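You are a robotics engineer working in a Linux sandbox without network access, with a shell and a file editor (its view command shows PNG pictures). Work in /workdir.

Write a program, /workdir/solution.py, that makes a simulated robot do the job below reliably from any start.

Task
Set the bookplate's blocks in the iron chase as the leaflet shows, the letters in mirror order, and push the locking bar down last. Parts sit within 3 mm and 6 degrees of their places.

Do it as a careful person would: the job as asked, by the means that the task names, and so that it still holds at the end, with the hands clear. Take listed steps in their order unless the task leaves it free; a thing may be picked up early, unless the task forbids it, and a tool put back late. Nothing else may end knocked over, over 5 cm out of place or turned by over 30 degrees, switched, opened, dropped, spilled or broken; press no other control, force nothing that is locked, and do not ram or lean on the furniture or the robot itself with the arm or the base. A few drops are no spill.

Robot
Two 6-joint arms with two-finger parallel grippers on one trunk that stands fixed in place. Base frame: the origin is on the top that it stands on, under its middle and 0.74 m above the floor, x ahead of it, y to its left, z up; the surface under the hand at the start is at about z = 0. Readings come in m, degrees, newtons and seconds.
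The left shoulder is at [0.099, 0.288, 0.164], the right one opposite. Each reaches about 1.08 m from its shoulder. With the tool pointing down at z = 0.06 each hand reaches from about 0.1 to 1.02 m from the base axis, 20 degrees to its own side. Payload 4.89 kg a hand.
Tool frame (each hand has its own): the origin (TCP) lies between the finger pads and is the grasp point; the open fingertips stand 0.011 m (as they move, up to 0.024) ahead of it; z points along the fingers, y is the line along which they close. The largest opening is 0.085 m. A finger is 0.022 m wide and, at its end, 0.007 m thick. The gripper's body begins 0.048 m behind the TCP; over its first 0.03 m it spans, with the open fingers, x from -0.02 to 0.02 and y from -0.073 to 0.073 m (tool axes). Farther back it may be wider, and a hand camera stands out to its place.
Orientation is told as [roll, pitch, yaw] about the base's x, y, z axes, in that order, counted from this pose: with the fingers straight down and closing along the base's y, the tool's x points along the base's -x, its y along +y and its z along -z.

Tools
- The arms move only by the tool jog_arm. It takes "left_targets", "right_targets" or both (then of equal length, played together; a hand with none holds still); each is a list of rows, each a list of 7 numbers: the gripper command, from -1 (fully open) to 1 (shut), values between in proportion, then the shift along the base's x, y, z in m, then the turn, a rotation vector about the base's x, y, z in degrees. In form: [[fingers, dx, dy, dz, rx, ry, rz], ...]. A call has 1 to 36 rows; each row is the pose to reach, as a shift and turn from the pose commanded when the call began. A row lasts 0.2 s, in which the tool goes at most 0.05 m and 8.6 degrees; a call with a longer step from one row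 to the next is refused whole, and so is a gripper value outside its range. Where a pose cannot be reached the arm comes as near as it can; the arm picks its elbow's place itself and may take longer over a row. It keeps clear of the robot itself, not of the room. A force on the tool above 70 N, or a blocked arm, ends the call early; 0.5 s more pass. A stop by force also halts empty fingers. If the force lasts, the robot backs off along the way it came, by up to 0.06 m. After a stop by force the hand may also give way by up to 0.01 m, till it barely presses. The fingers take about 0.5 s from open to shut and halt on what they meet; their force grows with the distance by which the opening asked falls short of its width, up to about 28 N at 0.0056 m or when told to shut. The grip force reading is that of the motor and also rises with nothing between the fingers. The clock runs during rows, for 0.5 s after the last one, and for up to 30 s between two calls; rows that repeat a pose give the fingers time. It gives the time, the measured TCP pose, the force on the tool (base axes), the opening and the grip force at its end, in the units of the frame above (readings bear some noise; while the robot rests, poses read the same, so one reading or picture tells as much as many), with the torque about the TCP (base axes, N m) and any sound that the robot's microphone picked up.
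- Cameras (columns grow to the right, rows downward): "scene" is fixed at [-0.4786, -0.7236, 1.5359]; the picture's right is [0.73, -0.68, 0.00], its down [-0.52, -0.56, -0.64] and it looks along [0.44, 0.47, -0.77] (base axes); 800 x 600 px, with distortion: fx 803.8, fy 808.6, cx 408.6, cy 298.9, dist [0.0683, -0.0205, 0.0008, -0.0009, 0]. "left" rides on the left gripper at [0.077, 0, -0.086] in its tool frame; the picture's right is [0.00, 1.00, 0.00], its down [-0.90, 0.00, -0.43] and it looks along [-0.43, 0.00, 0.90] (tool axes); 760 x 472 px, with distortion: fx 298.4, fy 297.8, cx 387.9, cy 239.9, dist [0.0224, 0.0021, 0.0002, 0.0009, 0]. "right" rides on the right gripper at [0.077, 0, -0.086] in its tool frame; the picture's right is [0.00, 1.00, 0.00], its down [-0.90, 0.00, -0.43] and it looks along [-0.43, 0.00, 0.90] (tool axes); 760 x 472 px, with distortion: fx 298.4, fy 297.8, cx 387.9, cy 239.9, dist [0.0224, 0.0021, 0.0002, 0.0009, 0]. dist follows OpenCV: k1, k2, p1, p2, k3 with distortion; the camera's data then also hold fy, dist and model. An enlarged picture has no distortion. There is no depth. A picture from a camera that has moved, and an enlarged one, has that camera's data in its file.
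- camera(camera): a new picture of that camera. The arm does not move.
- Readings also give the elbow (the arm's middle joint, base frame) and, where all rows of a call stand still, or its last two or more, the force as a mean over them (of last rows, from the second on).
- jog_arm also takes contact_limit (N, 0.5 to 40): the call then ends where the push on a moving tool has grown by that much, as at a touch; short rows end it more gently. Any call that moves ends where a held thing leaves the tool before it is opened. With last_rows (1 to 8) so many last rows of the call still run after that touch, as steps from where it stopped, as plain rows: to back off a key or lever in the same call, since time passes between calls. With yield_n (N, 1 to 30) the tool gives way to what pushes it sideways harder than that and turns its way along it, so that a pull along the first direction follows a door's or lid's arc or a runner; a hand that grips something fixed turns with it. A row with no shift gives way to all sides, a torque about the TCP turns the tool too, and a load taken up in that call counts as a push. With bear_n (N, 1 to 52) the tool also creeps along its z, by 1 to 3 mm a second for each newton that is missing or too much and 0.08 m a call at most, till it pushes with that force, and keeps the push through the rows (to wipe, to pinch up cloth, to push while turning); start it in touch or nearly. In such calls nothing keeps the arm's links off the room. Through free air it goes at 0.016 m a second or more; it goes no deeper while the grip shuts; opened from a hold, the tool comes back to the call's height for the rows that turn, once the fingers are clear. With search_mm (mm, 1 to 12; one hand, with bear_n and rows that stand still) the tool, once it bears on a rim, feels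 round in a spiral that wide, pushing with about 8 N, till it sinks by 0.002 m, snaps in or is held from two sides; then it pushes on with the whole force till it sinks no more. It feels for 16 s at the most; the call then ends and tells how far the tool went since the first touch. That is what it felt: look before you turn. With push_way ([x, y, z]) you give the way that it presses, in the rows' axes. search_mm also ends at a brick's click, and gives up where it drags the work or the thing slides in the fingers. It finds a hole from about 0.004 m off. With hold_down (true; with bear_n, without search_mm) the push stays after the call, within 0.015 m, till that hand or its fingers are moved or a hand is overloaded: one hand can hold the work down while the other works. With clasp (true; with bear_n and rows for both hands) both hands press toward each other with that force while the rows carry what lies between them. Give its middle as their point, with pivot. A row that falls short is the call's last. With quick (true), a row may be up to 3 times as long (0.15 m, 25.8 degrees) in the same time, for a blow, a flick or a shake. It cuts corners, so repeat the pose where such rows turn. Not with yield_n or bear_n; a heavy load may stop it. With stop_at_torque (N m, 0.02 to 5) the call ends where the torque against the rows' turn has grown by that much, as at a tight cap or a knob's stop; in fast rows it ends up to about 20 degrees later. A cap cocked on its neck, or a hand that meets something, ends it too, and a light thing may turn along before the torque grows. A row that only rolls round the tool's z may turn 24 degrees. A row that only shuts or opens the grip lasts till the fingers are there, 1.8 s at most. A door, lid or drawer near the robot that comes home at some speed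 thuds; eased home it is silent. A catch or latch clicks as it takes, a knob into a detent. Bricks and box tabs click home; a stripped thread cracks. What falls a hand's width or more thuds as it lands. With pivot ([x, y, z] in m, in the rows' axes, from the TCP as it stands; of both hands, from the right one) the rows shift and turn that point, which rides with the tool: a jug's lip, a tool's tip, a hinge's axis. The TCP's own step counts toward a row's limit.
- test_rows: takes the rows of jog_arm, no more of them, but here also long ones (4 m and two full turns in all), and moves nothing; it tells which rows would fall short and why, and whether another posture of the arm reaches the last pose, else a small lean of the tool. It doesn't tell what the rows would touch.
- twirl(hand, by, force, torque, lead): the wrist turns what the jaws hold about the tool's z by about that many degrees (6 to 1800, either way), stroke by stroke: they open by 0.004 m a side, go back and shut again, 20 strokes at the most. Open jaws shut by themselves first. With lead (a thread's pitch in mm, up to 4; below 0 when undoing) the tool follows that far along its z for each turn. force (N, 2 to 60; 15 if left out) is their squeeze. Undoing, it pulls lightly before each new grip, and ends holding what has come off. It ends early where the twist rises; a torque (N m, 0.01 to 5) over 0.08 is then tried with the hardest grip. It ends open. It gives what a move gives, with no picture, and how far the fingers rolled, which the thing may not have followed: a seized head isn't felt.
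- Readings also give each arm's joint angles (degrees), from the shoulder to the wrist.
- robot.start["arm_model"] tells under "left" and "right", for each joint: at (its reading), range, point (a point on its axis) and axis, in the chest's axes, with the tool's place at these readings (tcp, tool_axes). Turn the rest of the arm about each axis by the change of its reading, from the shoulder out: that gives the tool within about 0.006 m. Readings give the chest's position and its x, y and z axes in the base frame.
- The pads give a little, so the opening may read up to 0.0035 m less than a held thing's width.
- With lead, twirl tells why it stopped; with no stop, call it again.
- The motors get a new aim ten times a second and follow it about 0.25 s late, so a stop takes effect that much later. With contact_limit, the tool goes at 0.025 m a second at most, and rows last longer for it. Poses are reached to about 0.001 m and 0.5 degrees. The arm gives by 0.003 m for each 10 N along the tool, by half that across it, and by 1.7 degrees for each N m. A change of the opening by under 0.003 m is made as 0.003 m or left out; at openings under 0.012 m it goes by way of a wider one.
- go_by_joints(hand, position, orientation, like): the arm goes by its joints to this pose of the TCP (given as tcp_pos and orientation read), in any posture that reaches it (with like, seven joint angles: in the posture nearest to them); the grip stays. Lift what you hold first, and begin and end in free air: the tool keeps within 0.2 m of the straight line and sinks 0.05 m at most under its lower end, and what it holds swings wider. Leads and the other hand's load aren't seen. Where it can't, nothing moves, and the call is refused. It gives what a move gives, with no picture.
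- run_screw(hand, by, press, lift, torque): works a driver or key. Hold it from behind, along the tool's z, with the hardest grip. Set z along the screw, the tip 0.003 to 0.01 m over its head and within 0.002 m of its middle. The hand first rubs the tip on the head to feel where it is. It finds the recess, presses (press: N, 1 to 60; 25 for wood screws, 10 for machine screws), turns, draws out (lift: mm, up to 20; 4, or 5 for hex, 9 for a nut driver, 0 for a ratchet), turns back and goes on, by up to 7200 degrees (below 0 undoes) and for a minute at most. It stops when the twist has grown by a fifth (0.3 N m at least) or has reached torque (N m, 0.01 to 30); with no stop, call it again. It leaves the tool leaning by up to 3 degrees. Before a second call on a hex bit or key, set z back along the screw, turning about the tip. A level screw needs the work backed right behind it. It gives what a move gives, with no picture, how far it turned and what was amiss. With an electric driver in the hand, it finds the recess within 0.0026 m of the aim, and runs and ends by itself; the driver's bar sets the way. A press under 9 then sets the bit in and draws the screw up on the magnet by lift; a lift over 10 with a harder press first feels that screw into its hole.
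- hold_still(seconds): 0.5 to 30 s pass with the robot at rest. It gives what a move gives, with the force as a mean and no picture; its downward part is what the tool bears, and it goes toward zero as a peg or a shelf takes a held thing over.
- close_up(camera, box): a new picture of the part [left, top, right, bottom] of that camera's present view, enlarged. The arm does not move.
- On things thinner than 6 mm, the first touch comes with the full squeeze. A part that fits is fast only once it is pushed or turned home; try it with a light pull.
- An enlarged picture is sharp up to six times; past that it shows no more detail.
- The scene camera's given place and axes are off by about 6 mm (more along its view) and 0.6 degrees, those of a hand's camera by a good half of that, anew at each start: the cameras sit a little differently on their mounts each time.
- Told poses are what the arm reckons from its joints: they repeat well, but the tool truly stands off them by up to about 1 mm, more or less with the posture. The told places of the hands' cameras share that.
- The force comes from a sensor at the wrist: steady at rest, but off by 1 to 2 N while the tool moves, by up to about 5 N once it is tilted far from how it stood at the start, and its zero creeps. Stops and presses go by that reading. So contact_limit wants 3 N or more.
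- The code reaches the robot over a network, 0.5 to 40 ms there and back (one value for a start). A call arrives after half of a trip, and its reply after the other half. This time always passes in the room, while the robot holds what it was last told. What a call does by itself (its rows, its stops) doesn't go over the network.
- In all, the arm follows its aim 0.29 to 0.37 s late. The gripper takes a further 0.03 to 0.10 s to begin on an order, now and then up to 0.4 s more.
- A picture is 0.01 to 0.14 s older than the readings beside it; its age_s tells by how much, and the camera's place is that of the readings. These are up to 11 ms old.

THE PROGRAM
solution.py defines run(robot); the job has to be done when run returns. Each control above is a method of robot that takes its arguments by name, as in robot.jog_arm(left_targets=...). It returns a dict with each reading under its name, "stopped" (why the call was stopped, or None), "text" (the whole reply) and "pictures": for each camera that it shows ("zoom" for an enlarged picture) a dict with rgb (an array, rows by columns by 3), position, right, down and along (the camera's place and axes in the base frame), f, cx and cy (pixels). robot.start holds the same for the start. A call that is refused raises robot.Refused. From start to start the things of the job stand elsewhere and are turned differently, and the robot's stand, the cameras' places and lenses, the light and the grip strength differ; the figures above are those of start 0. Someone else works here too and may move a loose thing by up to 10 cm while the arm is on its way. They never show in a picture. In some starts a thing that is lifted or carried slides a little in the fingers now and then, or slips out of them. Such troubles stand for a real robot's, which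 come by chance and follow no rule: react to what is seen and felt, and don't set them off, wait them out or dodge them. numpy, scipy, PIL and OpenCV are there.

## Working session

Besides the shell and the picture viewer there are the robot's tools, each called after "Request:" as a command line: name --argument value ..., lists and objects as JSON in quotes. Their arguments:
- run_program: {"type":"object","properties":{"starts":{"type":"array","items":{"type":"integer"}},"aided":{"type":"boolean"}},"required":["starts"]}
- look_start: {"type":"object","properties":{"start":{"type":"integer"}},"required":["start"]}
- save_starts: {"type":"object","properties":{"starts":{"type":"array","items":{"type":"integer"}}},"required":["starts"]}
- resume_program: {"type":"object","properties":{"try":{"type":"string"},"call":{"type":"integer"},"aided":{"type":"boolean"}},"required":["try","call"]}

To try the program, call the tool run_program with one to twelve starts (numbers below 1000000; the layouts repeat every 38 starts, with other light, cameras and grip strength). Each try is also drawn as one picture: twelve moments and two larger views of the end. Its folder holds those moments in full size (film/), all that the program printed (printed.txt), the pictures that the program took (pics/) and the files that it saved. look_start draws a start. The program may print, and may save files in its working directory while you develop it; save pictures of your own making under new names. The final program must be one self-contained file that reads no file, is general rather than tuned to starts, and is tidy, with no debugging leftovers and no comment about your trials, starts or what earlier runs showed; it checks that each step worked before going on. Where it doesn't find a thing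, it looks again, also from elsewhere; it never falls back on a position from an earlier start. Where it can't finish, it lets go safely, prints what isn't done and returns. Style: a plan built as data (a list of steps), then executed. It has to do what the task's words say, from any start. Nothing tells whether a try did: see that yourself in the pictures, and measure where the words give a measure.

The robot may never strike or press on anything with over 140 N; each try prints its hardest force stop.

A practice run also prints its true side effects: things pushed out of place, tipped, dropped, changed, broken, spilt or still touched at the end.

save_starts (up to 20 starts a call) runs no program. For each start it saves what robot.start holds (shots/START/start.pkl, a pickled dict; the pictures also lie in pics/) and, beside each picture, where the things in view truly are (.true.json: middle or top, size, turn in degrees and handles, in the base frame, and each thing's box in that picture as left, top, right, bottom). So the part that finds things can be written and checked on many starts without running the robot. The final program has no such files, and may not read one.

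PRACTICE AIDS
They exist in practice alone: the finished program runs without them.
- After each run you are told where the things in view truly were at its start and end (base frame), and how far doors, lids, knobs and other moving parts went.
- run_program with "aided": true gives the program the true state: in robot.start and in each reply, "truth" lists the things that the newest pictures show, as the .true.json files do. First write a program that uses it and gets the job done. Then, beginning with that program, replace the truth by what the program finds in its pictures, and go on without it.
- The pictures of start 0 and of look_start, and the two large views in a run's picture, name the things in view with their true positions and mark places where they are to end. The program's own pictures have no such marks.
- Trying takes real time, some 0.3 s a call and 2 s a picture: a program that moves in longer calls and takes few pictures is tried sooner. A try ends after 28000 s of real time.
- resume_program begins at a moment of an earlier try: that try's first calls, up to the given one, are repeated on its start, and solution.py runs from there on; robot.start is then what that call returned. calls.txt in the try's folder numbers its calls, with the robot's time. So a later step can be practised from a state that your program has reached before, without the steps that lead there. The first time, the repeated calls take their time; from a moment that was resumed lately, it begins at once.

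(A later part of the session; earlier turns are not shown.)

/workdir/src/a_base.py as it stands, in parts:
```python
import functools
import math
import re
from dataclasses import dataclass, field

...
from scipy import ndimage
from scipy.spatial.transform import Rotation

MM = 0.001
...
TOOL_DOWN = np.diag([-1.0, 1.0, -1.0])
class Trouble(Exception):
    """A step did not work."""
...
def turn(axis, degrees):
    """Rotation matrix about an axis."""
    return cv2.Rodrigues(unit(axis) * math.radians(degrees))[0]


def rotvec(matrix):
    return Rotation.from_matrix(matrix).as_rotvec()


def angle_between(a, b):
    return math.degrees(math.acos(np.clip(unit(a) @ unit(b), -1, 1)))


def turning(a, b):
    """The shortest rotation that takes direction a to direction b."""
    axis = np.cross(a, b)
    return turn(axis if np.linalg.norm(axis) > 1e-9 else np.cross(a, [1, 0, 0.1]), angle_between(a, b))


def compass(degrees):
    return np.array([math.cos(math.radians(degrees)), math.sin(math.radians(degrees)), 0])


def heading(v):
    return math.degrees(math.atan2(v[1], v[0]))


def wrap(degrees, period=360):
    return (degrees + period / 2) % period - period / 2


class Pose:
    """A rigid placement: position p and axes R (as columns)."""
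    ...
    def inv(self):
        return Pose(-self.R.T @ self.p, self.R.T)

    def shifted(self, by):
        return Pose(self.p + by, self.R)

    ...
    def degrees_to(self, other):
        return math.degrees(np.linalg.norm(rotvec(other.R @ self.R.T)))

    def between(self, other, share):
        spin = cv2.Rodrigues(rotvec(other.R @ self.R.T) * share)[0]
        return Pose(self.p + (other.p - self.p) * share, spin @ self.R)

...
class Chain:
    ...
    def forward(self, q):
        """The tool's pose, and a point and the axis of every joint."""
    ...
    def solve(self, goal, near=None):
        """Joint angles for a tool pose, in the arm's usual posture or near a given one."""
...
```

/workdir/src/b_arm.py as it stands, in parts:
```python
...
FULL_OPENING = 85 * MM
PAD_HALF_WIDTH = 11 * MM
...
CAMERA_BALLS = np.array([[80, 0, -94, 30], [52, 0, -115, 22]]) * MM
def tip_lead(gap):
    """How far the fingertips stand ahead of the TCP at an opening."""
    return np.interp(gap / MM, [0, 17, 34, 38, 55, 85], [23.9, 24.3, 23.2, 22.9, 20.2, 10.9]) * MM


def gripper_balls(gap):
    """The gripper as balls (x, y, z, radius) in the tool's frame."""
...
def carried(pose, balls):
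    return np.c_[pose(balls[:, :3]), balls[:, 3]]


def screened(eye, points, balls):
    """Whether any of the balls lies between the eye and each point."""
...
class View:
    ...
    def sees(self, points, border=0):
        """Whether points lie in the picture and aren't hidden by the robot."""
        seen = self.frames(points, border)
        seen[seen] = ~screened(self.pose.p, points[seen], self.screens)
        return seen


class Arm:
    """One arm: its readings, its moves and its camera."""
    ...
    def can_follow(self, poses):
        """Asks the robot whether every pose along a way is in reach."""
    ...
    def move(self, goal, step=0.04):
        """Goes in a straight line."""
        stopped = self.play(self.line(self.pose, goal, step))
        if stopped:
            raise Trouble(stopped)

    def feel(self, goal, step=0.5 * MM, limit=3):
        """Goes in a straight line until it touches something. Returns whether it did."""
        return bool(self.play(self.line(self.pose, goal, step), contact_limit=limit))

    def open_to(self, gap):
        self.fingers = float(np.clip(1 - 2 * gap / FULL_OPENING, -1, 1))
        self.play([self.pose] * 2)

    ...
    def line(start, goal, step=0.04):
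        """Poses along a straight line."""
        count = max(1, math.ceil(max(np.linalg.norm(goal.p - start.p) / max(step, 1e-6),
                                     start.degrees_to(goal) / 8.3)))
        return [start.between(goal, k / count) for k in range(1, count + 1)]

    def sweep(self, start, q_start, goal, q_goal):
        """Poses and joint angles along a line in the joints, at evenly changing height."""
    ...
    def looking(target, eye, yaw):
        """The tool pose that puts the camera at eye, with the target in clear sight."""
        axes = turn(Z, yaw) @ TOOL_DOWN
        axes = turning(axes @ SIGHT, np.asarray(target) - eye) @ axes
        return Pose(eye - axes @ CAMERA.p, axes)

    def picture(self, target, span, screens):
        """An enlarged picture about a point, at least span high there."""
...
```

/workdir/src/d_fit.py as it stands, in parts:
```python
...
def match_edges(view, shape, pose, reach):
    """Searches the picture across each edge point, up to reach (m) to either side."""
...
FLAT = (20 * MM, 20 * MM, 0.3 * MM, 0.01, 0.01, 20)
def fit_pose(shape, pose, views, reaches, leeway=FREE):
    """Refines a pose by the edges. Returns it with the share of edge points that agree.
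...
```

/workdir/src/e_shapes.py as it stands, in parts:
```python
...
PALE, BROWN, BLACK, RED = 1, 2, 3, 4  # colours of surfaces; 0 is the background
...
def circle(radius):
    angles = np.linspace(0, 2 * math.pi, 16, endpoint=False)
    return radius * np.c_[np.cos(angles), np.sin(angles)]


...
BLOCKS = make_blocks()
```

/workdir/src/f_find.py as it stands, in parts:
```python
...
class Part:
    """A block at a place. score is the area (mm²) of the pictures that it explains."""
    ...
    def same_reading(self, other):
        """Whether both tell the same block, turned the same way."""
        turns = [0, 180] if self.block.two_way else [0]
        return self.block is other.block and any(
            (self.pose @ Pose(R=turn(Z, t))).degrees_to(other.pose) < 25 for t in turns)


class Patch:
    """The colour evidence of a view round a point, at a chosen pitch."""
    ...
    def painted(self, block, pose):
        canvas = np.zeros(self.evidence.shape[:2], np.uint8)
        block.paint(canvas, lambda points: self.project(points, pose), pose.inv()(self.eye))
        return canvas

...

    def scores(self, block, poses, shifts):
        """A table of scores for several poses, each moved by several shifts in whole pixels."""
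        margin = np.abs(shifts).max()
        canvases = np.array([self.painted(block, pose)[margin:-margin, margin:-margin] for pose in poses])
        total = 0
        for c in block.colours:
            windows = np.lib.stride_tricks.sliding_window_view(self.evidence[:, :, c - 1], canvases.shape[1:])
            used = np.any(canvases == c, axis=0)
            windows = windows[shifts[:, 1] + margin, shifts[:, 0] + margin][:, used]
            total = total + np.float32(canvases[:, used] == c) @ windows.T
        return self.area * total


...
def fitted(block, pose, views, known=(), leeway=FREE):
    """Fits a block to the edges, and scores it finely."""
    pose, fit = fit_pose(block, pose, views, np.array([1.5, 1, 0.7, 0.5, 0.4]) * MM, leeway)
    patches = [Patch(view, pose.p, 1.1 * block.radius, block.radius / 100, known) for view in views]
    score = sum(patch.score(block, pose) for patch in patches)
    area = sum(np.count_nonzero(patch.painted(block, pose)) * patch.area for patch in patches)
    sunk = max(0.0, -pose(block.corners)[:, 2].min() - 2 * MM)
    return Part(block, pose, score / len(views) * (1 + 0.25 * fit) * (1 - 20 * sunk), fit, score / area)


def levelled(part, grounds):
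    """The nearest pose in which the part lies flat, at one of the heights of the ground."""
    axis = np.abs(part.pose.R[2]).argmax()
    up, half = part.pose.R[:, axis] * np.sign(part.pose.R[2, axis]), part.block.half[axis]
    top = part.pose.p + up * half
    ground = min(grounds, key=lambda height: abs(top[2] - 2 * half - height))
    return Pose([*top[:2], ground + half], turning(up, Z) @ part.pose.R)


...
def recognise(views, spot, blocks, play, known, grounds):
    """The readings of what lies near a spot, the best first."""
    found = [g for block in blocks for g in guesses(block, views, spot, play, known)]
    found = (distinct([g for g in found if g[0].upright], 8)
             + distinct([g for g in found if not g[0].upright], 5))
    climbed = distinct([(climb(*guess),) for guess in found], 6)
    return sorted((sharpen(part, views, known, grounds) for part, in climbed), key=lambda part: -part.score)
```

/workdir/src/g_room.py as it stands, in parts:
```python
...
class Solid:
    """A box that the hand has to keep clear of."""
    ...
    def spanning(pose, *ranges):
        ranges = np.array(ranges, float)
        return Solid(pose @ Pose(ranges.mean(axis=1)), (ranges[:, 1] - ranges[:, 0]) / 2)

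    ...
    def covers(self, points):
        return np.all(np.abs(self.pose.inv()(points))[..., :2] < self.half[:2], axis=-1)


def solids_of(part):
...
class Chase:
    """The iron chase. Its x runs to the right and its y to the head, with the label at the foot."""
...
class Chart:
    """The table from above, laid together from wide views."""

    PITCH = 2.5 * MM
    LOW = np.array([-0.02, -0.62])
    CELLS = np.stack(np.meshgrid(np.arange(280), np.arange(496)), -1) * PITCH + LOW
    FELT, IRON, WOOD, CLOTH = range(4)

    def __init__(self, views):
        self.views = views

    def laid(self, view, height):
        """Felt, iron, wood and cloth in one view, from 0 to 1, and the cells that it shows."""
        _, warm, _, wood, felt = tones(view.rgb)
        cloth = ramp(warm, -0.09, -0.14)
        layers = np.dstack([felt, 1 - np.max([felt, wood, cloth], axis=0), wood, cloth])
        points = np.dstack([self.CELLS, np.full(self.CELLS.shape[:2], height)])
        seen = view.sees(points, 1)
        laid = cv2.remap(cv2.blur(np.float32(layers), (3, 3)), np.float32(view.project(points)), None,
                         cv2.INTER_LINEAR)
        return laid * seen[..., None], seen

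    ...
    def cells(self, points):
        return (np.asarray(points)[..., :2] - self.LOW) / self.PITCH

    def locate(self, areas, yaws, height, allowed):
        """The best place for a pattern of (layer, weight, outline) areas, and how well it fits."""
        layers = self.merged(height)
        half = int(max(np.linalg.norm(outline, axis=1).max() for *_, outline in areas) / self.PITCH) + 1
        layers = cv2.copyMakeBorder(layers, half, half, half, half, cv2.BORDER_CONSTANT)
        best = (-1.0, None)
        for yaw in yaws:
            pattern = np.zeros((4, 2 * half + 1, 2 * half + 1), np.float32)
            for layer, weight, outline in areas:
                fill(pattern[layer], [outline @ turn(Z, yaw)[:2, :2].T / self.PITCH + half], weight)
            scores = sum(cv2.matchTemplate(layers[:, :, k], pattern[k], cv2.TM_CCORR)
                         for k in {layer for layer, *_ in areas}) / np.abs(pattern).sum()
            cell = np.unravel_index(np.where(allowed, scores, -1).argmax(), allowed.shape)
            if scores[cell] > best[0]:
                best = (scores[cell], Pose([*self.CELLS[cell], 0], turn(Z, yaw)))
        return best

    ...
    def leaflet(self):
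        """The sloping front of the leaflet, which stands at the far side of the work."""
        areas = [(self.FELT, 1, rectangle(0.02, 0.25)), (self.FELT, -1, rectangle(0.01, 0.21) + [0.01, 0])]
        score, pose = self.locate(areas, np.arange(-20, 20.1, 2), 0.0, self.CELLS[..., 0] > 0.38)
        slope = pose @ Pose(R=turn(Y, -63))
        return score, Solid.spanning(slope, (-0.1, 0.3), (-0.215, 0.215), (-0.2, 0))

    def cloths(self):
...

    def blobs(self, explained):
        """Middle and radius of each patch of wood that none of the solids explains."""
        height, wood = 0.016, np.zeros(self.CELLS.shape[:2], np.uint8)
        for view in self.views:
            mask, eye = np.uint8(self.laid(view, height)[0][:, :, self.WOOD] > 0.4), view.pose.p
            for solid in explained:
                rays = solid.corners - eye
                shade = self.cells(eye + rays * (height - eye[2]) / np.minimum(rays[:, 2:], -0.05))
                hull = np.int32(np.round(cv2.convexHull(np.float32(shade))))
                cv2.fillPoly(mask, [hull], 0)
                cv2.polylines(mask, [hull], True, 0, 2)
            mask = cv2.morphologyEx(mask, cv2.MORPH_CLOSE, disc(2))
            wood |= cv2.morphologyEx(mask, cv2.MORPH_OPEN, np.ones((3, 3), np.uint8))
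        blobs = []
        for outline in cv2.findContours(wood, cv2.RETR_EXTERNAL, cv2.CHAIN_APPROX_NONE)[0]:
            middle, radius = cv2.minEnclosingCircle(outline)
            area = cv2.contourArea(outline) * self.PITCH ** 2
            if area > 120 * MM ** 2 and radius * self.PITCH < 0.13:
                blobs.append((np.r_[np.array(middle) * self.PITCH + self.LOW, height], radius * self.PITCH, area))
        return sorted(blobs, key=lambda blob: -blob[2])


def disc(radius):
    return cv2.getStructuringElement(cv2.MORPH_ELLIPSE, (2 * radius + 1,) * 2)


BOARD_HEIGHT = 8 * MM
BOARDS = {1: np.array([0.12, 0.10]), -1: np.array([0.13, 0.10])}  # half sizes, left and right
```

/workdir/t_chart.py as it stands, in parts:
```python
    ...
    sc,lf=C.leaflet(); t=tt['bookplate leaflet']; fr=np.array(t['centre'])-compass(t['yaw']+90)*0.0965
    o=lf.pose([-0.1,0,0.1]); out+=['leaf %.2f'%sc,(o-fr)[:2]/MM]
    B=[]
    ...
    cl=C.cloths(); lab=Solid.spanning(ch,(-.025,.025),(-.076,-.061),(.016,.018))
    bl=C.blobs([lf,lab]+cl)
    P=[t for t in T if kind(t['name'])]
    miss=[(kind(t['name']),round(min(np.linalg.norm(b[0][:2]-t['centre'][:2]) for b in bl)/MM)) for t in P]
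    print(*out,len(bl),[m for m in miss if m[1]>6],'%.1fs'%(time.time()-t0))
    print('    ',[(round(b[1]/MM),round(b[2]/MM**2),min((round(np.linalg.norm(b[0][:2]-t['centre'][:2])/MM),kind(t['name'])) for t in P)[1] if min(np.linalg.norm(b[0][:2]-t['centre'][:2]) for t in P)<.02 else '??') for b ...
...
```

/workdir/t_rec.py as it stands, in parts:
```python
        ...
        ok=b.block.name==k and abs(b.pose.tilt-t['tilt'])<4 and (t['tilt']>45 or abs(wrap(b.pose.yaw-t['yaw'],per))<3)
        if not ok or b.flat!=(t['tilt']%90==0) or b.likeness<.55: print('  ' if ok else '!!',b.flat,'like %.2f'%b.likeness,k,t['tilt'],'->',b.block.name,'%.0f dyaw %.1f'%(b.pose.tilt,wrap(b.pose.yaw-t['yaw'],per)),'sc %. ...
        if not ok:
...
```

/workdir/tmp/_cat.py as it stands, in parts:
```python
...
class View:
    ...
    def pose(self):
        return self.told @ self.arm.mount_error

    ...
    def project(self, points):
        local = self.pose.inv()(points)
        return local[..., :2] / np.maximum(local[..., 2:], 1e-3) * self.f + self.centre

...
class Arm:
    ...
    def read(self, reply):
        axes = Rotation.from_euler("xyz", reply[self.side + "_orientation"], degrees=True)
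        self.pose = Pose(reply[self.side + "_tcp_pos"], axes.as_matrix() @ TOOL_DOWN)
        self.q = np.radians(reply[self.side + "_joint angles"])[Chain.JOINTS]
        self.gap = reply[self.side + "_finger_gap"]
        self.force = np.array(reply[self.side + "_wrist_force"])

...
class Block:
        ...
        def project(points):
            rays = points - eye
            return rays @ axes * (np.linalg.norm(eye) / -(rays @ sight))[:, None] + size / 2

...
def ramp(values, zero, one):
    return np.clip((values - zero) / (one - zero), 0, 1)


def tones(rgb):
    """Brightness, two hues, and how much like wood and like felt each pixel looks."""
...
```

View /workdir/tmp/m.png

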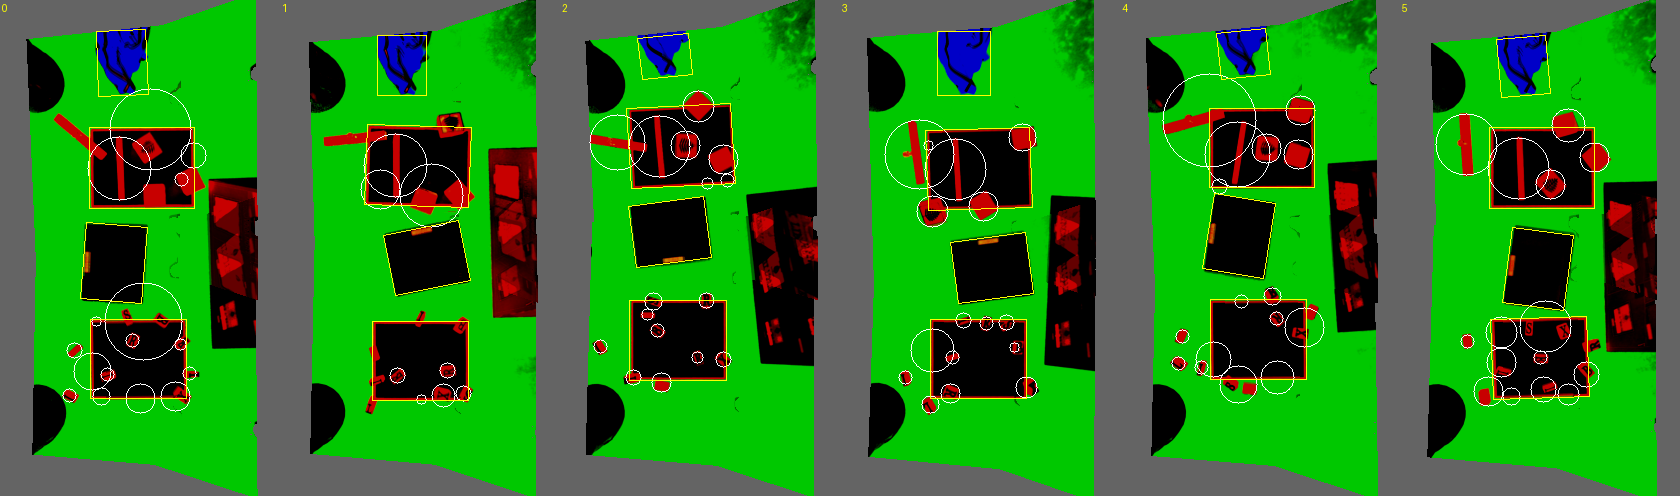

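```bash
cd /workdir && python3 - <<'E'
p='/workdir/src/g_room.py'; s=open(p).read()
s=s.replace('''    def blobs(self, explained):
        """Middle and radius of each patch of wood that none of the solids explains."""
        height, wood = 0.016, np.zeros(self.CELLS.shape[:2], np.uint8)
''','''    def blobs(self, explained, boards):
        """Middle, radius and area of each patch of wood that no solid or board's rim explains."""
        height, wood = 0.016, np.zeros(self.CELLS.shape[:2], np.uint8)
        rims = np.zeros_like(wood)
        for board in boards:
            cv2.polylines(rims, [cv2.convexHull(np.int32(np.round(self.cells(board.corners))))], True, 1, 9)
''')
s=s.replace('''            wood |= cv2.morphologyEx(mask, cv2.MORPH_OPEN, np.ones((3, 3), np.uint8))
''','''            thick, thicker = (cv2.morphologyEx(mask, cv2.MORPH_OPEN, np.ones((n, n), np.uint8)) for n in (3, 5))
            wood |= np.where(rims, thicker, thick)
''').replace("self.WOOD] > 0.4)","self.WOOD] > 0.55)")
open(p,'w').write(s)
E
sed -i 's/C.blobs(\[lf,lab\]+cl)/C.blobs([lf,lab]+cl,B)/; s/print(\*out,len(bl)/print(len(bl)/' t_chart.py; OMP_NUM_THREADS=1 python3 t_chart.py
```

```text
14 [('E', 7), ('fern', 8), ('flower', 23)] 1.6s
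     [(79, 3725, 'bar'), (44, 3413, 'fern'), (39, 3044, 'flower'), (80, 2322, 'strip'), (23, 1053, 'X'), (19, 813, 'B'), (22, 772, 'S'), (19, 700, 'R'), (19, 694, 'I'), (20, 675, 'L'), (20, 484, 'space'), (17, 450, 'I'), (17, 353, '??'), (14, 334, 'E')]
15 [('L', 7), ('bar', 7)] 1.5s
     [(80, 4078, 'bar'), (38, 3053, 'flower'), (80, 2369, 'strip'), (36, 2066, 'flower'), (39, 1941, 'fern'), (24, 1141, 'X'), (22, 963, 'B'), (21, 891, 'R'), (20, 763, 'E'), (22, 697, 'L'), (21, 641, 'I'), (19, 634, 'S'), (20, 600, 'I'), (18, 513, 'space'), (15, 222, '??')]
13 [('I', 10), ('S', 36), ('flower', 7), ('bar', 10)] 1.4s
     [(36, 3031, 'flower'), (38, 2984, 'fern'), (37, 2897, 'flower'), (72, 2825, 'bar'), (77, 1809, 'strip'), (23, 1116, 'I'), (18, 731, 'X'), (18, 622, 'L'), (17, 566, 'R'), (18, 541, 'I'), (18, 534, 'B'), (17, 384, 'space'), (9, 134, 'E')]
14 [('L', 8), ('bar', 17)] 1.4s
     [(80, 3484, 'bar'), (35, 2841, 'flower'), (36, 2684, 'flower'), (38, 2350, 'fern'), (78, 1831, 'strip'), (21, 941, 'R'), (21, 825, 'L'), (19, 569, 'E'), (21, 556, 'X'), (16, 538, 'S'), (18, 488, 'I'), (18, 366, 'space'), (16, 350, 'I'), (12, 134, 'B')]
13 [('E', 11), ('I', 64)] 1.5s
     [(79, 3844, 'bar'), (38, 3034, 'fern'), (38, 3006, 'flower'), (39, 2559, 'flower'), (84, 2025, 'strip'), (25, 1222, 'E'), (22, 881, 'S'), (19, 759, 'L'), (18, 744, 'R'), (21, 738, 'B'), (20, 734, 'X'), (19, 563, 'space'), (18, 456, 'I')]
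13 [('X', 8), ('L', 13), ('R', 61)] 1.4s
     [(79, 3956, 'bar'), (37, 3116, 'fern'), (36, 2975, 'flower'), (35, 2838, 'flower'), (78, 2109, 'strip'), (26, 1219, 'L'), (26, 1088, 'X'), (22, 800, 'I'), (20, 794, 'B'), (19, 681, 'E'), (23, 666, 'S'), (22, 628, 'I'), (19, 619, 'space')]
14 [('E', 7), ('B', 9), ('flower', 17), ('bar', 7)] 1.4s
     [(79, 3516, 'bar'), (37, 2850, 'flower'), (79, 2206, 'strip'), (37, 1753, 'fern'), (25, 941, 'B'), (21, 741, 'X'), (18, 728, 'R'), (21, 662, 'L'), (23, 622, 'flower'), (18, 525, 'I'), (18, 431, 'I'), (17, 384, 'S'), (17, 366, 'space'), (11, 188, 'E')]
13 [('I', 70), ('fern', 7)] 1.5s
     [(79, 3569, 'bar'), (43, 3419, 'fern'), (40, 3322, 'flower'), (36, 2894, 'flower'), (79, 1984, 'strip'), (22, 1009, 'R'), (20, 972, 'X'), (22, 725, 'L'), (19, 669, 'B'), (18, 581, 'E'), (19, 556, 'S'), (18, 522, 'space'), (17, 459, 'I')]
```

```bash
cd /workdir && python3 - <<'E'
p='/workdir/src/g_room.py'; s=open(p).read()
s=s.replace("FELT, IRON, WOOD, CLOTH = range(4)","FELT, IRON, WOOD, CLOTH, INK = range(5)")
s=s.replace('''        """Felt, iron, wood and cloth in one view, from 0 to 1, and the cells that it shows."""
        _, warm, _, wood, felt = tones(view.rgb)
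        cloth = ramp(warm, -0.09, -0.14)
        layers = np.dstack([felt, 1 - np.max([felt, wood, cloth], axis=0), wood, cloth])
''','''        """The layers of one view, from 0 to 1, and the cells that it shows."""
        light, warm, _, wood, felt = tones(view.rgb)
        cloth = ramp(warm, -0.09, -0.14)
        iron = 1 - np.max([felt, wood, cloth], axis=0)
        layers = np.dstack([felt, iron, wood, cloth, iron * ramp(light, 270, 210)])
''')
s=s.replace('''        laid = cv2.remap(cv2.blur(np.float32(layers), (3, 3)), np.float32(view.project(points)), None,
                         cv2.INTER_LINEAR)
''','''        at = np.float32(view.project(points))
        laid = np.dstack([cv2.remap(cv2.blur(layer, (3, 3)), at, None, cv2.INTER_LINEAR)
                          for layer in np.float32(layers)])
''').replace("layers = np.dstack([felt, iron, wood, cloth, iron * ramp(light, 270, 210)])","layers = [felt, iron, wood, cloth, iron * ramp(light, 270, 210)]")
s=s.replace("layers = cv2.copyMakeBorder(layers, half, half, half, half, cv2.BORDER_CONSTANT)","layers = np.pad(layers, ((half, half), (half, half), (0, 0)))")
s=s.replace('''            mask, eye = np.uint8(self.laid(view, height)[0][:, :, self.WOOD] > 0.4), view.pose.p''','XX')
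s=s.replace('''            mask, eye = np.uint8(self.laid(view, height)[0][:, :, self.WOOD] > 0.55), view.pose.p
''','''            laid, eye = self.laid(view, height)[0], view.pose.p
            mask = np.uint8(laid[:, :, self.WOOD] > 0.4)
            mask = cv2.dilate(mask, disc(1)) & (laid[:, :, self.WOOD] + laid[:, :, self.INK] > 0.5)
''')
open(p,'w').write(s)
E
OMP_NUM_THREADS=1 python3 t_chart.py
```

```text
14 [('fern', 8), ('flower', 23)] 2.0s
     [(79, 3775, 'bar'), (44, 3553, 'fern'), (39, 3216, 'flower'), (80, 2753, 'strip'), (24, 1169, 'X'), (21, 931, 'B'), (23, 847, 'S'), (19, 734, 'I'), (19, 728, 'R'), (20, 719, 'L'), (21, 534, 'space'), (15, 459, 'E'), (17, 456, 'I'), (19, 447, '??')]
15 [('bar', 7)] 1.9s
     [(81, 4175, 'bar'), (38, 3091, 'flower'), (80, 2716, 'strip'), (39, 2263, 'fern'), (36, 2175, 'flower'), (27, 1416, 'X'), (24, 1116, 'B'), (23, 1059, 'R'), (20, 781, 'S'), (20, 781, 'E'), (23, 747, 'L'), (21, 700, 'I'), (21, 653, 'I'), (18, 550, 'space'), (15, 228, '??')]
14 [('I', 10), ('flower', 7), ('bar', 10)] 1.6s
     [(40, 3200, 'fern'), (36, 3166, 'flower'), (39, 3034, 'flower'), (72, 2981, 'bar'), (78, 2062, 'strip'), (23, 1147, 'I'), (22, 903, 'R'), (19, 816, 'X'), (19, 691, 'L'), (19, 656, 'B'), (19, 644, 'I'), (17, 566, 'E'), (17, 516, 'space'), (18, 516, 'S')]
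14 [('X', 7), ('L', 8), ('bar', 17)] 1.7s
     [(40, 3591, 'fern'), (80, 3547, 'bar'), (37, 2994, 'flower'), (35, 2894, 'flower'), (78, 2244, 'strip'), (22, 972, 'R'), (21, 853, 'L'), (20, 738, 'E'), (19, 675, 'S'), (22, 650, 'X'), (19, 625, 'I'), (18, 506, 'I'), (18, 441, 'space'), (16, 419, 'B')]
13 [('E', 27), ('I', 63), ('S', 24)] 1.8s
     [(81, 4031, 'bar'), (40, 3322, 'fern'), (38, 3188, 'flower'), (40, 2791, 'flower'), (45, 2450, '??'), (84, 2106, 'strip'), (22, 997, 'X'), (22, 909, 'B'), (21, 884, 'R'), (19, 813, 'L'), (20, 603, 'space'), (20, 513, 'I'), (10, 131, '??')]
13 [('X', 8), ('L', 12), ('R', 62)] 1.7s
     [(79, 4006, 'bar'), (38, 3247, 'fern'), (37, 3113, 'flower'), (38, 3025, 'flower'), (79, 2644, 'strip'), (29, 1563, 'X'), (26, 1241, 'L'), (23, 1003, 'B'), (24, 988, 'I'), (24, 906, 'S'), (20, 856, 'E'), (22, 706, 'I'), (19, 684, 'space')]
14 [('B', 8), ('flower', 17), ('flower', 8), ('bar', 7)] 1.7s
     [(79, 3541, 'bar'), (43, 3200, 'flower'), (79, 2562, 'strip'), (38, 2009, 'fern'), (26, 1069, 'B'), (22, 828, 'X'), (19, 778, 'R'), (23, 688, 'flower'), (21, 684, 'L'), (18, 609, 'I'), (18, 547, 'E'), (18, 519, 'S'), (18, 491, 'I'), (17, 372, 'space')]
12 [('I', 70), ('fern', 8), ('flower', 39), ('flower', 41)] 1.7s
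     [(73, 6553, '??'), (44, 3641, 'fern'), (79, 3638, 'bar'), (79, 2400, 'strip'), (23, 1175, 'X'), (23, 1081, 'R'), (21, 834, 'E'), (22, 803, 'L'), (21, 766, 'S'), (19, 709, 'B'), (18, 641, 'space'), (18, 559, 'I')]
```

```bash
cd /workdir && sed -i 's/Solid.spanning(slope, (-0.1, 0.3)/Solid.spanning(slope, (0, 0.3)/' src/g_room.py && sed -i 's/o=lf.pose(\[-0.1,0,0.1\])/o=lf.pose([-0.15,0,0.1])/' t_chart.py && OMP_NUM_THREADS=1 python3 t_chart.py | grep -v '^    '
cat > src/h_bench.py <<'E'


# ----------------------------------------------------------------------------------------------
# The bench: what is known about it, moving over it, and looking at it
# ----------------------------------------------------------------------------------------------

NO_BALLS = np.zeros((0, 4))
MAST = np.array([[0, 0, z, 0.05] for z in np.arange(0.03, 0.9, 0.06)])
FAMILIES = [["strip", "bar"], ["fern", "flower"], ["E", "X", "space", "L", "I", "B", "R", "S"]]
FAMILY_COUNTS = [2, 3, 9]
# Wide views as (target, eye), told for the left arm; the later ones are for looking again.
SURVEYS = [[((0.39, 0.25, 0), (0.33, 0.25, 0.42)), ((0.22, 0.22, 0), (0.30, 0.20, 0.40))],
           [((0.36, 0.14, 0), (0.28, 0.08, 0.40)), ((0.18, 0.32, 0), (0.38, 0.40, 0.40))],
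           [((0.34, 0.36, 0), (0.38, 0.44, 0.44)), ((0.16, 0.16, 0), (0.26, 0.04, 0.42))]]


def family_of(block):
    return next(k for k, names in enumerate(FAMILIES) if block.name in names)


def block_balls(block, pose):
    """Points all over a block, as balls."""
    axes = [np.linspace(-half, half, 2 + int(half / (8 * MM))) for half in block.half]
    points = pose(np.stack(np.meshgrid(*axes), -1).reshape(-1, 3))
    return np.c_[points, np.zeros(len(points))]


class Bench:
    """The two arms and the things round them."""

    def __init__(self, robot):
        self.arms = [Arm(robot, "left"), Arm(robot, "right")]
        self.parked = set()
        self.chase = None
        self.boards, self.cloths = [], []
        self.leaflet = Solid.spanning(Pose(), (0.44, 0.8), (-0.36, 0.36), (0, 0.28))  # until it is seen
        self.loose, self.placed = [], []
        self.surveys = 0

    def other(self, arm):
        return self.arms[arm is self.arms[0]]

    def arms_for(self, point):
        """Both arms, the nearer one first."""
        return sorted(self.arms, key=lambda arm: np.linalg.norm(arm.chain.base - point))

    # -- room to move ---------------------------------------------------------------------------

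    def solids(self, but=None):
        parts = [solid for part in self.loose + self.placed if part is not but for solid in solids_of(part)]
        chase = Chase.solids(self.chase) if self.chase else []
        return [self.leaflet] + self.cloths + self.boards + chase + parts

    @staticmethod
    def room(balls, solids):
        """The least distance of the balls from the table and from the solids."""
        return min([np.min(balls[:, 2] - balls[:, 3])]
                   + [np.min(solid.distance(balls[:, :3]) - balls[:, 3]) for solid in solids])

    def robot_balls(self, arm, q):
        """What stands near the table of the robot itself, with one arm at q and the other parked."""
        other = self.other(arm)
        return np.r_[MAST, arm.chain.balls(q)[0], other.chain.balls(self.parking(other))[0]]

    def free(self, arm, poses, angles, gap, solids, margin, load=NO_BALLS):
        """Whether the hand, its load and the arm are clear of everything at all the poses."""
        hand = np.r_[gripper_balls(gap), CAMERA_BALLS, load]
        balls = [carried(pose, hand) for pose in poses]
        if self.room(np.concatenate(balls), solids) < margin:
            return False
        if self.room(np.concatenate([arm.chain.balls(q)[1] for q in angles]), solids) < 5 * MM:
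            return False
        for hand, q in zip(balls, angles):
            robot = self.robot_balls(arm, q)
            if np.min(cdist(hand[:, :3], robot[:, :3]) - hand[:, 3:] - robot[:, 3]) < 3 * MM:
                return False
        return True

    def route(self, arm, start, q_start, goal, load=NO_BALLS, but=None):
        """The lowest clear way, in three legs: up, across and down. None if there is none."""
        q_goal, solids = arm.chain.solve(goal), self.solids(but)
        if q_goal is None:
            return None
        gap = FULL_OPENING * (1 - arm.fingers) / 2 if not len(load) else arm.gap
        lowest = min(start.p[2], goal.p[2])
        for level in [lowest] + [z for z in (0.06, 0.075, 0.09, 0.11, 0.15, 0.2, 0.27, 0.35) if z > lowest]:
            up, down = (pose.shifted(Z * max(0, level - pose.p[2])) for pose in (start, goal))
            q_up, q_down = arm.chain.solve(up, q_start), arm.chain.solve(down, q_goal)
            if q_up is None or q_down is None:
                continue
            poses, angles = arm.sweep(up, q_up, down, q_down)
            dense = [a.between(b, s) for a, b in zip([up] + poses, poses) for s in (0.33, 0.67, 1)]
            if (self.free(arm, poses, angles, gap, solids, 9 * MM, load) and self.room(np.concatenate(
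                    [carried(pose, np.r_[gripper_balls(gap), load]) for pose in dense]), solids) > 8 * MM):
                return [arm.line(start, up)[:None if up.p[2] > start.p[2] else 0], poses,
                        arm.line(down, goal)[:None if down.p[2] > goal.p[2] else 0]]
        return None

    def way_to(self, arm, goal, load=NO_BALLS, beyond=()):
        """A route from where the arm stands that the robot can follow, and on to further poses."""
        legs = self.route(arm, arm.pose, arm.q, goal, load)
        return legs if legs and arm.can_follow(sum(legs, []) + list(beyond)) else None

    @staticmethod
    def follow(arm, legs):
        if not legs:
            raise Trouble("there is no clear way")
        for leg in legs:
            stopped = arm.play(leg)
            if stopped:
                raise Trouble(stopped)

    def go(self, arm, goal, load=NO_BALLS):
        self.follow(arm, self.way_to(arm, goal, load))

    @staticmethod
    def resting(arm):
        return Pose([0.42, arm.sign * 0.45, 0.34], TOOL_DOWN)

    @functools.lru_cache
    def parking(self, arm):
        """Joint angles with the arm swung round to the back of its base."""
        q = arm.chain.solve(self.resting(arm))
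        q[0] += math.radians(145) * arm.sign * arm.chain.axes[0][2]
        return q

    def swing(self, arm, q):
        self.follow(arm, [arm.sweep(arm.pose, arm.q, arm.chain.forward(q)[0], q)[0]])

    def park(self, arm):
        if arm not in self.parked:
            self.go(arm, self.resting(arm))
            self.swing(arm, self.parking(arm))
            self.parked.add(arm)

    def use(self, arm):
        """Gives one arm the table to itself."""
        self.park(self.other(arm))
        if arm in self.parked:
            self.parked.remove(arm)
            self.swing(arm, arm.chain.solve(self.resting(arm)))
        return arm

    # -- taking pictures ------------------------------------------------------------------------

    def snap(self, arm, target, span):
        return arm.picture(target, span, self.robot_balls(arm, arm.q))

    def view_from(self, arm, target, span, options):
        """A picture from the first (eye, yaw) that is in reach and has a clear sight, or None."""
        around = target + np.array([compass(a) for a in range(0, 360, 60)]) * span / 6
        solids, asked = self.solids(), 0
        for eye, yaw in options:
            pose = arm.looking(target, eye, yaw)
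            wrist = pose([0, 0, -0.24]) - arm.chain.base
            q = arm.chain.solve(pose) if np.linalg.norm(wrist[:2]) > 0.26 else None
            if (q is None or screened(eye, around, self.robot_balls(arm, q)).any()
                    or not self.free(arm, [pose], [q], FULL_OPENING, solids, 25 * MM)):
                continue
            legs = self.way_to(arm, pose)
            if legs:
                self.follow(arm, legs)
                return self.snap(arm, target, span)
            asked += 1
            if asked > 6:
                break
        return None

    def view_along(self, arm, target, span, azimuth, slant, views=()):
        """A picture from about one direction, and from a new one as against the views so far."""
        def direction(azimuth, slant):
            return compass(azimuth) * math.sin(math.radians(slant)) + Z * math.cos(math.radians(slant))

        distance = np.clip(1.2 * span + 0.1, 0.23, 0.33)
        now, options = heading(-arm.pose.R[:, 0]), []
        for a in range(0, 360, 20):
            for s in (slant, slant + 10, slant + 20, slant - 10):
                way = direction(azimuth + a, s)
                if all(angle_between(way, view.pose.p - target) > 22 for view in views):
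                    options += [(angle_between(way, direction(azimuth, slant)) + abs(spin) / 30,
                                 target + way * distance, now + spin) for spin in (0, 70, -70, 140, -140)]
        options.sort(key=lambda option: option[0])
        return self.view_from(arm, target, span, [option[1:] for option in options])

    def view_pair(self, arm, target, span, azimuth, slant, views=()):
        """The views so far, and two more from opposite sides."""
        views = list(views)
        near = abs(wrap(heading(arm.pose.p - target) - azimuth)) < 90
        for side in (0, 180) if near else (180, 0):
            views += filter(None, [self.view_along(arm, target, span, azimuth + side, slant, views)])
        return views

    def wide_views(self, arm):
        self.use(arm)
        arm.fingers, views, mirror = -1.0, [], np.array([1, arm.sign, 1])
        for target, eye in SURVEYS[self.surveys % len(SURVEYS)]:
            pose = arm.looking(target * mirror, eye * mirror, 0)
            legs = self.way_to(arm, pose)
            if legs:
                self.follow(arm, legs)
                views.append(self.snap(arm, target * mirror, 0.4))
        return views

    # -- finding things -------------------------------------------------------------------------

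    def survey(self):
        """Charts the table: the chase, the boards, the leaflet and the duster."""
        views = []
        for _ in SURVEYS:
            for arm in sorted(self.arms, key=lambda arm: arm in self.parked):
                views += self.wide_views(arm)
            self.surveys += 1
            chart = Chart(views)
            score, chase = chart.chase()
            if score > 0.45:
                break
        else:
            raise Trouble("the chase is not to be seen")
        score, leaflet = chart.leaflet()
        self.leaflet = leaflet if score > 0.5 else self.leaflet
        boards = [chart.board(half, (chart.CELLS[..., 1] * side > 0.08) & (chart.CELLS[..., 0] < 0.45))
                  for side, half in BOARDS.items()]
        self.boards = [board for score, board in boards if score > 0.4]
        self.cloths = chart.cloths()
        if not self.chase or np.linalg.norm(chase.p - self.chase.p) > 6 * MM or chase.degrees_to(self.chase) > 4:
            self.chase_at(chase)
        return views

    def chase_at(self, pose):
        """Notes a new pose of the chase; what is set in it goes along."""
        for part in self.placed:
            part.pose = pose @ self.chase.inv() @ part.pose
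        self.chase = pose

    def calibrate(self, arm):
        """Measures the camera's mount on the chase, seen with the wrist turned four ways."""
        self.use(arm)
        views, out = [], heading(self.chase.p - arm.chain.base)
        for spin, height, back in ((-135, 0.30, 0), (-45, 0.22, 0.08), (45, 0.30, 0.12), (135, 0.22, 0)):
            options = [(self.chase.p + Z * (height + up) - compass(out + spin + more) * back, out + spin + more)
                       for up in (0, 0.05) for more in (0, -20, 20)]
            views += filter(None, [self.view_from(arm, self.chase.p, 0.25, options)])
        if len(views) < 3:
            raise Trouble("the chase can't be seen from enough sides")
        self.chase_at(calibrate(arm, self.chase, views))

    def measure_chase(self, views):
        """Fits the chase to the views. Returns whether it was found near its last place."""
        pose, fit = fit_pose(Chase, self.chase, views, np.array([4, 2.5, 1.5, 1, 0.7]) * MM, FLAT)
        debug('chase', (self.chase.inv() @ pose).p / MM, round(wrap(pose.yaw - self.chase.yaw), 2), 'fit %.2f' % fit)
        if fit > 0.5:
            self.chase_at(Pose([*pose.p[:2], 0], turn(Z, pose.yaw)))
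        return fit > 0.5

    def grounds(self, point):
        """The heights at which a part can lie flat about a point."""
        if Chase.solids(self.chase)[0].covers(point):
            return [Chase.FLOOR]
        near = [board for board in self.boards if board.distance(point * [1, 1, 0]) < 25 * MM]
        inside = any(board.covers(point + way * 10 * MM) for board in near for way in [0 * X])
        return [BOARD_HEIGHT] * bool(near) + [0.0]

    def inspect(self, spot, radius, families):
        """Looks closely at a spot. Returns the part of one of the families there, or None."""
        arm = self.use(self.arms_for(spot)[0])
        arm.fingers = -1.0
        spot = np.array([*spot[:2], 0.016])
        span = max(0.1, 2 * radius + 0.04)
        views = self.view_pair(arm, spot, span, heading(spot - arm.chain.base) + 90, 17)
        known, grounds = self.loose + self.placed, self.grounds(spot)
        for family in sorted(families) if views else ():
            blocks = [BLOCKS[name] for name in FAMILIES[family]]
            play = np.clip(abs(radius - blocks[0].radius) + 8 * MM, 12 * MM, 28 * MM)
            best, *others = recognise(views, spot, blocks, play, known, grounds)
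            if best.likeness < 0.3:
                continue
            doubt = any(o.score > 0.97 * best.score and not o.same_reading(best) for o in others)
            if doubt or not best.upright or np.linalg.norm(best.pose.p[:2] - spot[:2]) > 15 * MM:
                across = best.pose.R[:, 2] if 40 < best.pose.tilt < 140 else np.cross(Z, views[0].pose.p - spot)
                views = self.view_pair(arm, best.pose.p, span, heading(across), 18 if best.upright else 35, views)
                best, *others = recognise(views, best.pose.p, blocks, 8 * MM, known, grounds)
            debug('seen', best.block.name, best.pose.p / MM, 'yaw %.1f tilt %.1f flat %d like %.2f fit %.2f score %.0f' % (best.pose.yaw, best.pose.tilt, best.flat, best.likeness, best.fit, best.score), [(o.block.name, round(o.pose.tilt), round(o.score)) for o in others if not o.same_reading(best)][:1], len(views))
            if best.likeness > 0.3:
                self.loose.append(best)
                return best
        debug('nothing at', spot / MM)
        return None

    def lacking(self):
        """The families of which not all parts are known."""
        counts = np.bincount([family_of(part.block) for part in self.loose + self.placed], minlength=3)
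        return [k for k in range(3) if counts[k] < FAMILY_COUNTS[k]]

    def take_stock(self, views):
        """Drops the parts that the wide views no longer show, and inspects all unexplained wood."""
        def shown(part):
            patches = [Patch(view, part.pose.p, 1.1 * part.block.radius, 1 * MM) for view in views
                       if view.sees(part.corners).all()]
            return not patches or max(patch.likeness(part.block, part.pose) for patch in patches) > 0.2

        self.loose = [part for part in self.loose if shown(part)]
        chart, tried = Chart(views), []
        label = Solid.spanning(self.chase, (-0.025, 0.025), (-0.076, -0.061), (Chase.RIM, Chase.RIM))
        while self.lacking():
            explained = [self.leaflet, label] + self.cloths + [
                solid for part in self.loose + self.placed for solid in solids_of(part)]
            blobs = [blob for blob in chart.blobs(explained, self.boards)
                     if all(np.linalg.norm(blob[0] - spot) > 8 * MM for spot in tried)]
            if not blobs:
                break
            at_hand = [blob for blob in blobs if self.arms_for(blob[0])[0] not in self.parked and blob[2] > 300 * MM ** 2]
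            spot, radius, _ = (at_hand or blobs)[0]
            tried.append(spot)
            self.inspect(spot, radius, self.lacking())
E
cat > src/i_job.py <<'E'


# ----------------------------------------------------------------------------------------------
# The plan
# ----------------------------------------------------------------------------------------------

@dataclass
class Step:
    """Set one block at (u, v) in the chase; u runs to the right and v to the head."""
    block: Block
    u: float
    v: float
    way: str  # "slide" up to its neighbour, "close" a row, lay the "strip", or "lock" with the bar

    @property
    def place(self):
        return Pose([self.u, self.v, Chase.FLOOR + self.block.half[2]])


def make_plan(rows):
    """The steps for rows of blocks, from the head to the foot and from right to left."""
    plan, head = [], Chase.INNER[1] - 0.1 * MM
    for names in rows:
        right = Chase.INNER[0] - 0.2 * MM
        for count, name in enumerate(names, 1):
            block = BLOCKS[name]
            way = {"strip": "strip", "bar": "lock"}.get(name, "close" if count == len(names) else "slide")
            plan.append(Step(block, right - block.half[0], head - block.half[1], way))
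            right -= 2 * block.half[0] + 0.05 * MM
        head -= 2 * block.half[1] + 0.1 * MM
    return plan


PLAN = make_plan([["flower", "fern", "flower"],
                  ["strip"],
                  ["E", "X", "space", "L", "I", "B", "R", "I", "S"],
                  ["bar"]])


# ----------------------------------------------------------------------------------------------
# Grips
# ----------------------------------------------------------------------------------------------

KNOB = np.array([0, 0, 27 * MM])  # the middle of the head of the bar's knob
KNOB_WIDTH = 16 * MM


@dataclass
class Grip:
    """Where the tool stands in a block's frame, and how wide the block is there."""
    tool: Pose
    width: float

    @staticmethod
    def at(tips, closing, pointing, width):
        axes = np.array([np.cross(closing, pointing), closing, pointing]).T
        return Grip(Pose(tips - pointing * tip_lead(width), axes), width)


def setting_grips(block):
    """Grips with which the fingers stay clear of the walls and of what is set already."""
    x, y, z = block.half
    if block.name == "bar":
        return [Grip.at(KNOB - Z * 5 * MM, closing, -Z, KNOB_WIDTH) for closing in (X, -X)]
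    depth = {0: 9 * MM, 1: 8 * MM, 2: 5.5 * MM}[family_of(block)]
    aside = min(0, x - 1.5 * MM - PAD_HALF_WIDTH)
    return [Grip.at(np.array([aside, 0, z - depth]), closing, -Z, 2 * y) for closing in (Y, -Y)]


def moving_grips(part):
    """Ways to lift a part and lay it down again, as nearly upright as may be, the best first.

    Each is a grip, the block's direction that is up at the end, and a tilt left for gravity to undo.
    """
    block, axes, ways = part.block, np.eye(3), []
    k_up = np.abs(part.pose.R[2]).argmax()
    up = axes[k_up] * np.sign(part.pose.R[2, k_up])
    for k in {0, 1, 2} - {k_up}:
        side = axes[3 - k - k_up]
        by_knob = block.name == "bar" and k == 0
        width = KNOB_WIDTH if by_knob else 2 * block.half[k]
        if width > 0.07 or k == 2 and block.crests or by_knob and up[2] < 0:
            continue
        turned = k != 2 and up[2] < 0.5 and (k_up != 2 or block.name != "bar")
        goal = (Z if k_up != 2 else side) if turned else up
        for lean, left, lift in itertools.product((0, 15, 30, 42) if turned else (0, 15, -15, 30, -30),
                                                  (0, 9, 17) if turned else (0,), (0, 5 * MM)):
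            pointing = -(up * math.cos(math.radians(lean))
                         + (goal if turned else side) * math.sin(math.radians(lean)))
            sink = PAD_HALF_WIDTH * math.sin(math.radians(abs(lean)))
            tips = up * (lift + max(-5 * MM, 3 * MM + sink - block.half[k_up]))
            if by_knob:
                tips = KNOB + (tips if k_up != 2 else -Z * 5 * MM)
            elif turned:
                sink = PAD_HALF_WIDTH * math.sin(math.radians(90 - lean - left))
                tips = tips + goal * max(0, 4 * MM + sink - np.abs(goal) @ block.half)
            cost = abs(abs(lean) - 20 * turned) / 2 + left / 2 + lift / MM + width / MM / 10
            cost += 60 * (not turned and up[2] < 0.5) + 15 * (by_knob and not turned)
            slides = (0, 0.025, -0.025) if not turned and side @ block.half > 0.05 else (0,)
            ways += [(cost + abs(slide) / MM / 2, Grip.at(tips + side * slide, closing, pointing, width), goal,
                      turning(goal, goal + up * math.tan(math.radians(left))).T)
                     for closing in (axes[k], -axes[k]) for slide in slides]
    return [way[1:] for way in sorted(ways, key=lambda way: way[0])]


# ----------------------------------------------------------------------------------------------
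# The job
# ----------------------------------------------------------------------------------------------

class Compositor(Bench):
    """Carries out the plan."""

    HOVER = 35 * MM

    def __init__(self, robot):
        super().__init__(robot)
        self.holding = None  # the arm, the block and its pose in the tool's frame

    def prepare(self):
        for arm in self.arms:
            arm.move(arm.pose.shifted(Z * max(0.01, 0.34 - arm.pose.p[2])))
        views = self.survey()
        for arm in sorted(self.arms, key=lambda arm: arm in self.parked):
            self.calibrate(arm)
        self.take_stock(views)

    def find(self, block):
        """A freshly seen part that is, or may turn out to be, the block."""
        def doubt(part):
            return (not part.upright) + (part.block is not block) * 2

        for _ in range(3):
            for part in sorted(self.loose, key=doubt):
                if part.block is block or not part.upright and family_of(part.block) == family_of(block):
                    self.loose.remove(part)
                    part = self.inspect(part.pose.p, part.block.radius, [family_of(block)])
                    if part is None:
                        break
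                    if part.block is block or not part.upright:
                        return part
            else:
                if family_of(block) not in self.lacking():
                    self.loose = [part for part in self.loose if family_of(part.block) != family_of(block)]
            self.take_stock(self.survey())
        raise Trouble(f"the {block.name} block is not to be found")

    # -- picking up and putting down ------------------------------------------------------------

    def approach(self, arm, part, tool, width):
        """An opening with which the fingers can come down round a part, or None."""
        q, solids = arm.chain.solve(tool), self.solids(but=part)
        if q is None or np.linalg.norm((tool([0, 0, -0.24]) - arm.chain.base)[:2]) < 0.22:
            return None
        poses = [tool.shifted(Z * up) for up in (0, 10 * MM, 20 * MM)]
        if self.free(arm, poses[:1], [q], width, solids, 1.5 * MM):
            for opening in width + np.array([18, 12, 8]) * MM:
                if self.free(arm, poses, [q] * 3, opening, solids, 2 * MM):
                    return opening
        return None

    def way_down(self, arm, tool, opening):
        self.use(arm)
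        arm.fingers = 1 - 2 * opening / FULL_OPENING
        return self.way_to(arm, tool.shifted(Z * self.HOVER), beyond=[tool])

    def pick(self, arm, part, grip, legs, pose):
        tool = pose @ grip.tool
        self.follow(arm, legs)
        self.loose.remove(part)
        arm.move(tool.shifted(Z * self.HOVER))
        if arm.feel(tool, 3 * MM, limit=5):
            raise Trouble(f"the fingers met something on their way to the {part.block.name} block")
        arm.open_to(0)
        debug('gripped', part.block.name, 'gap %.1f of %.1f' % (arm.gap / MM, grip.width / MM), 'off', tool.inv()(arm.pose.p) / MM, arm.force)
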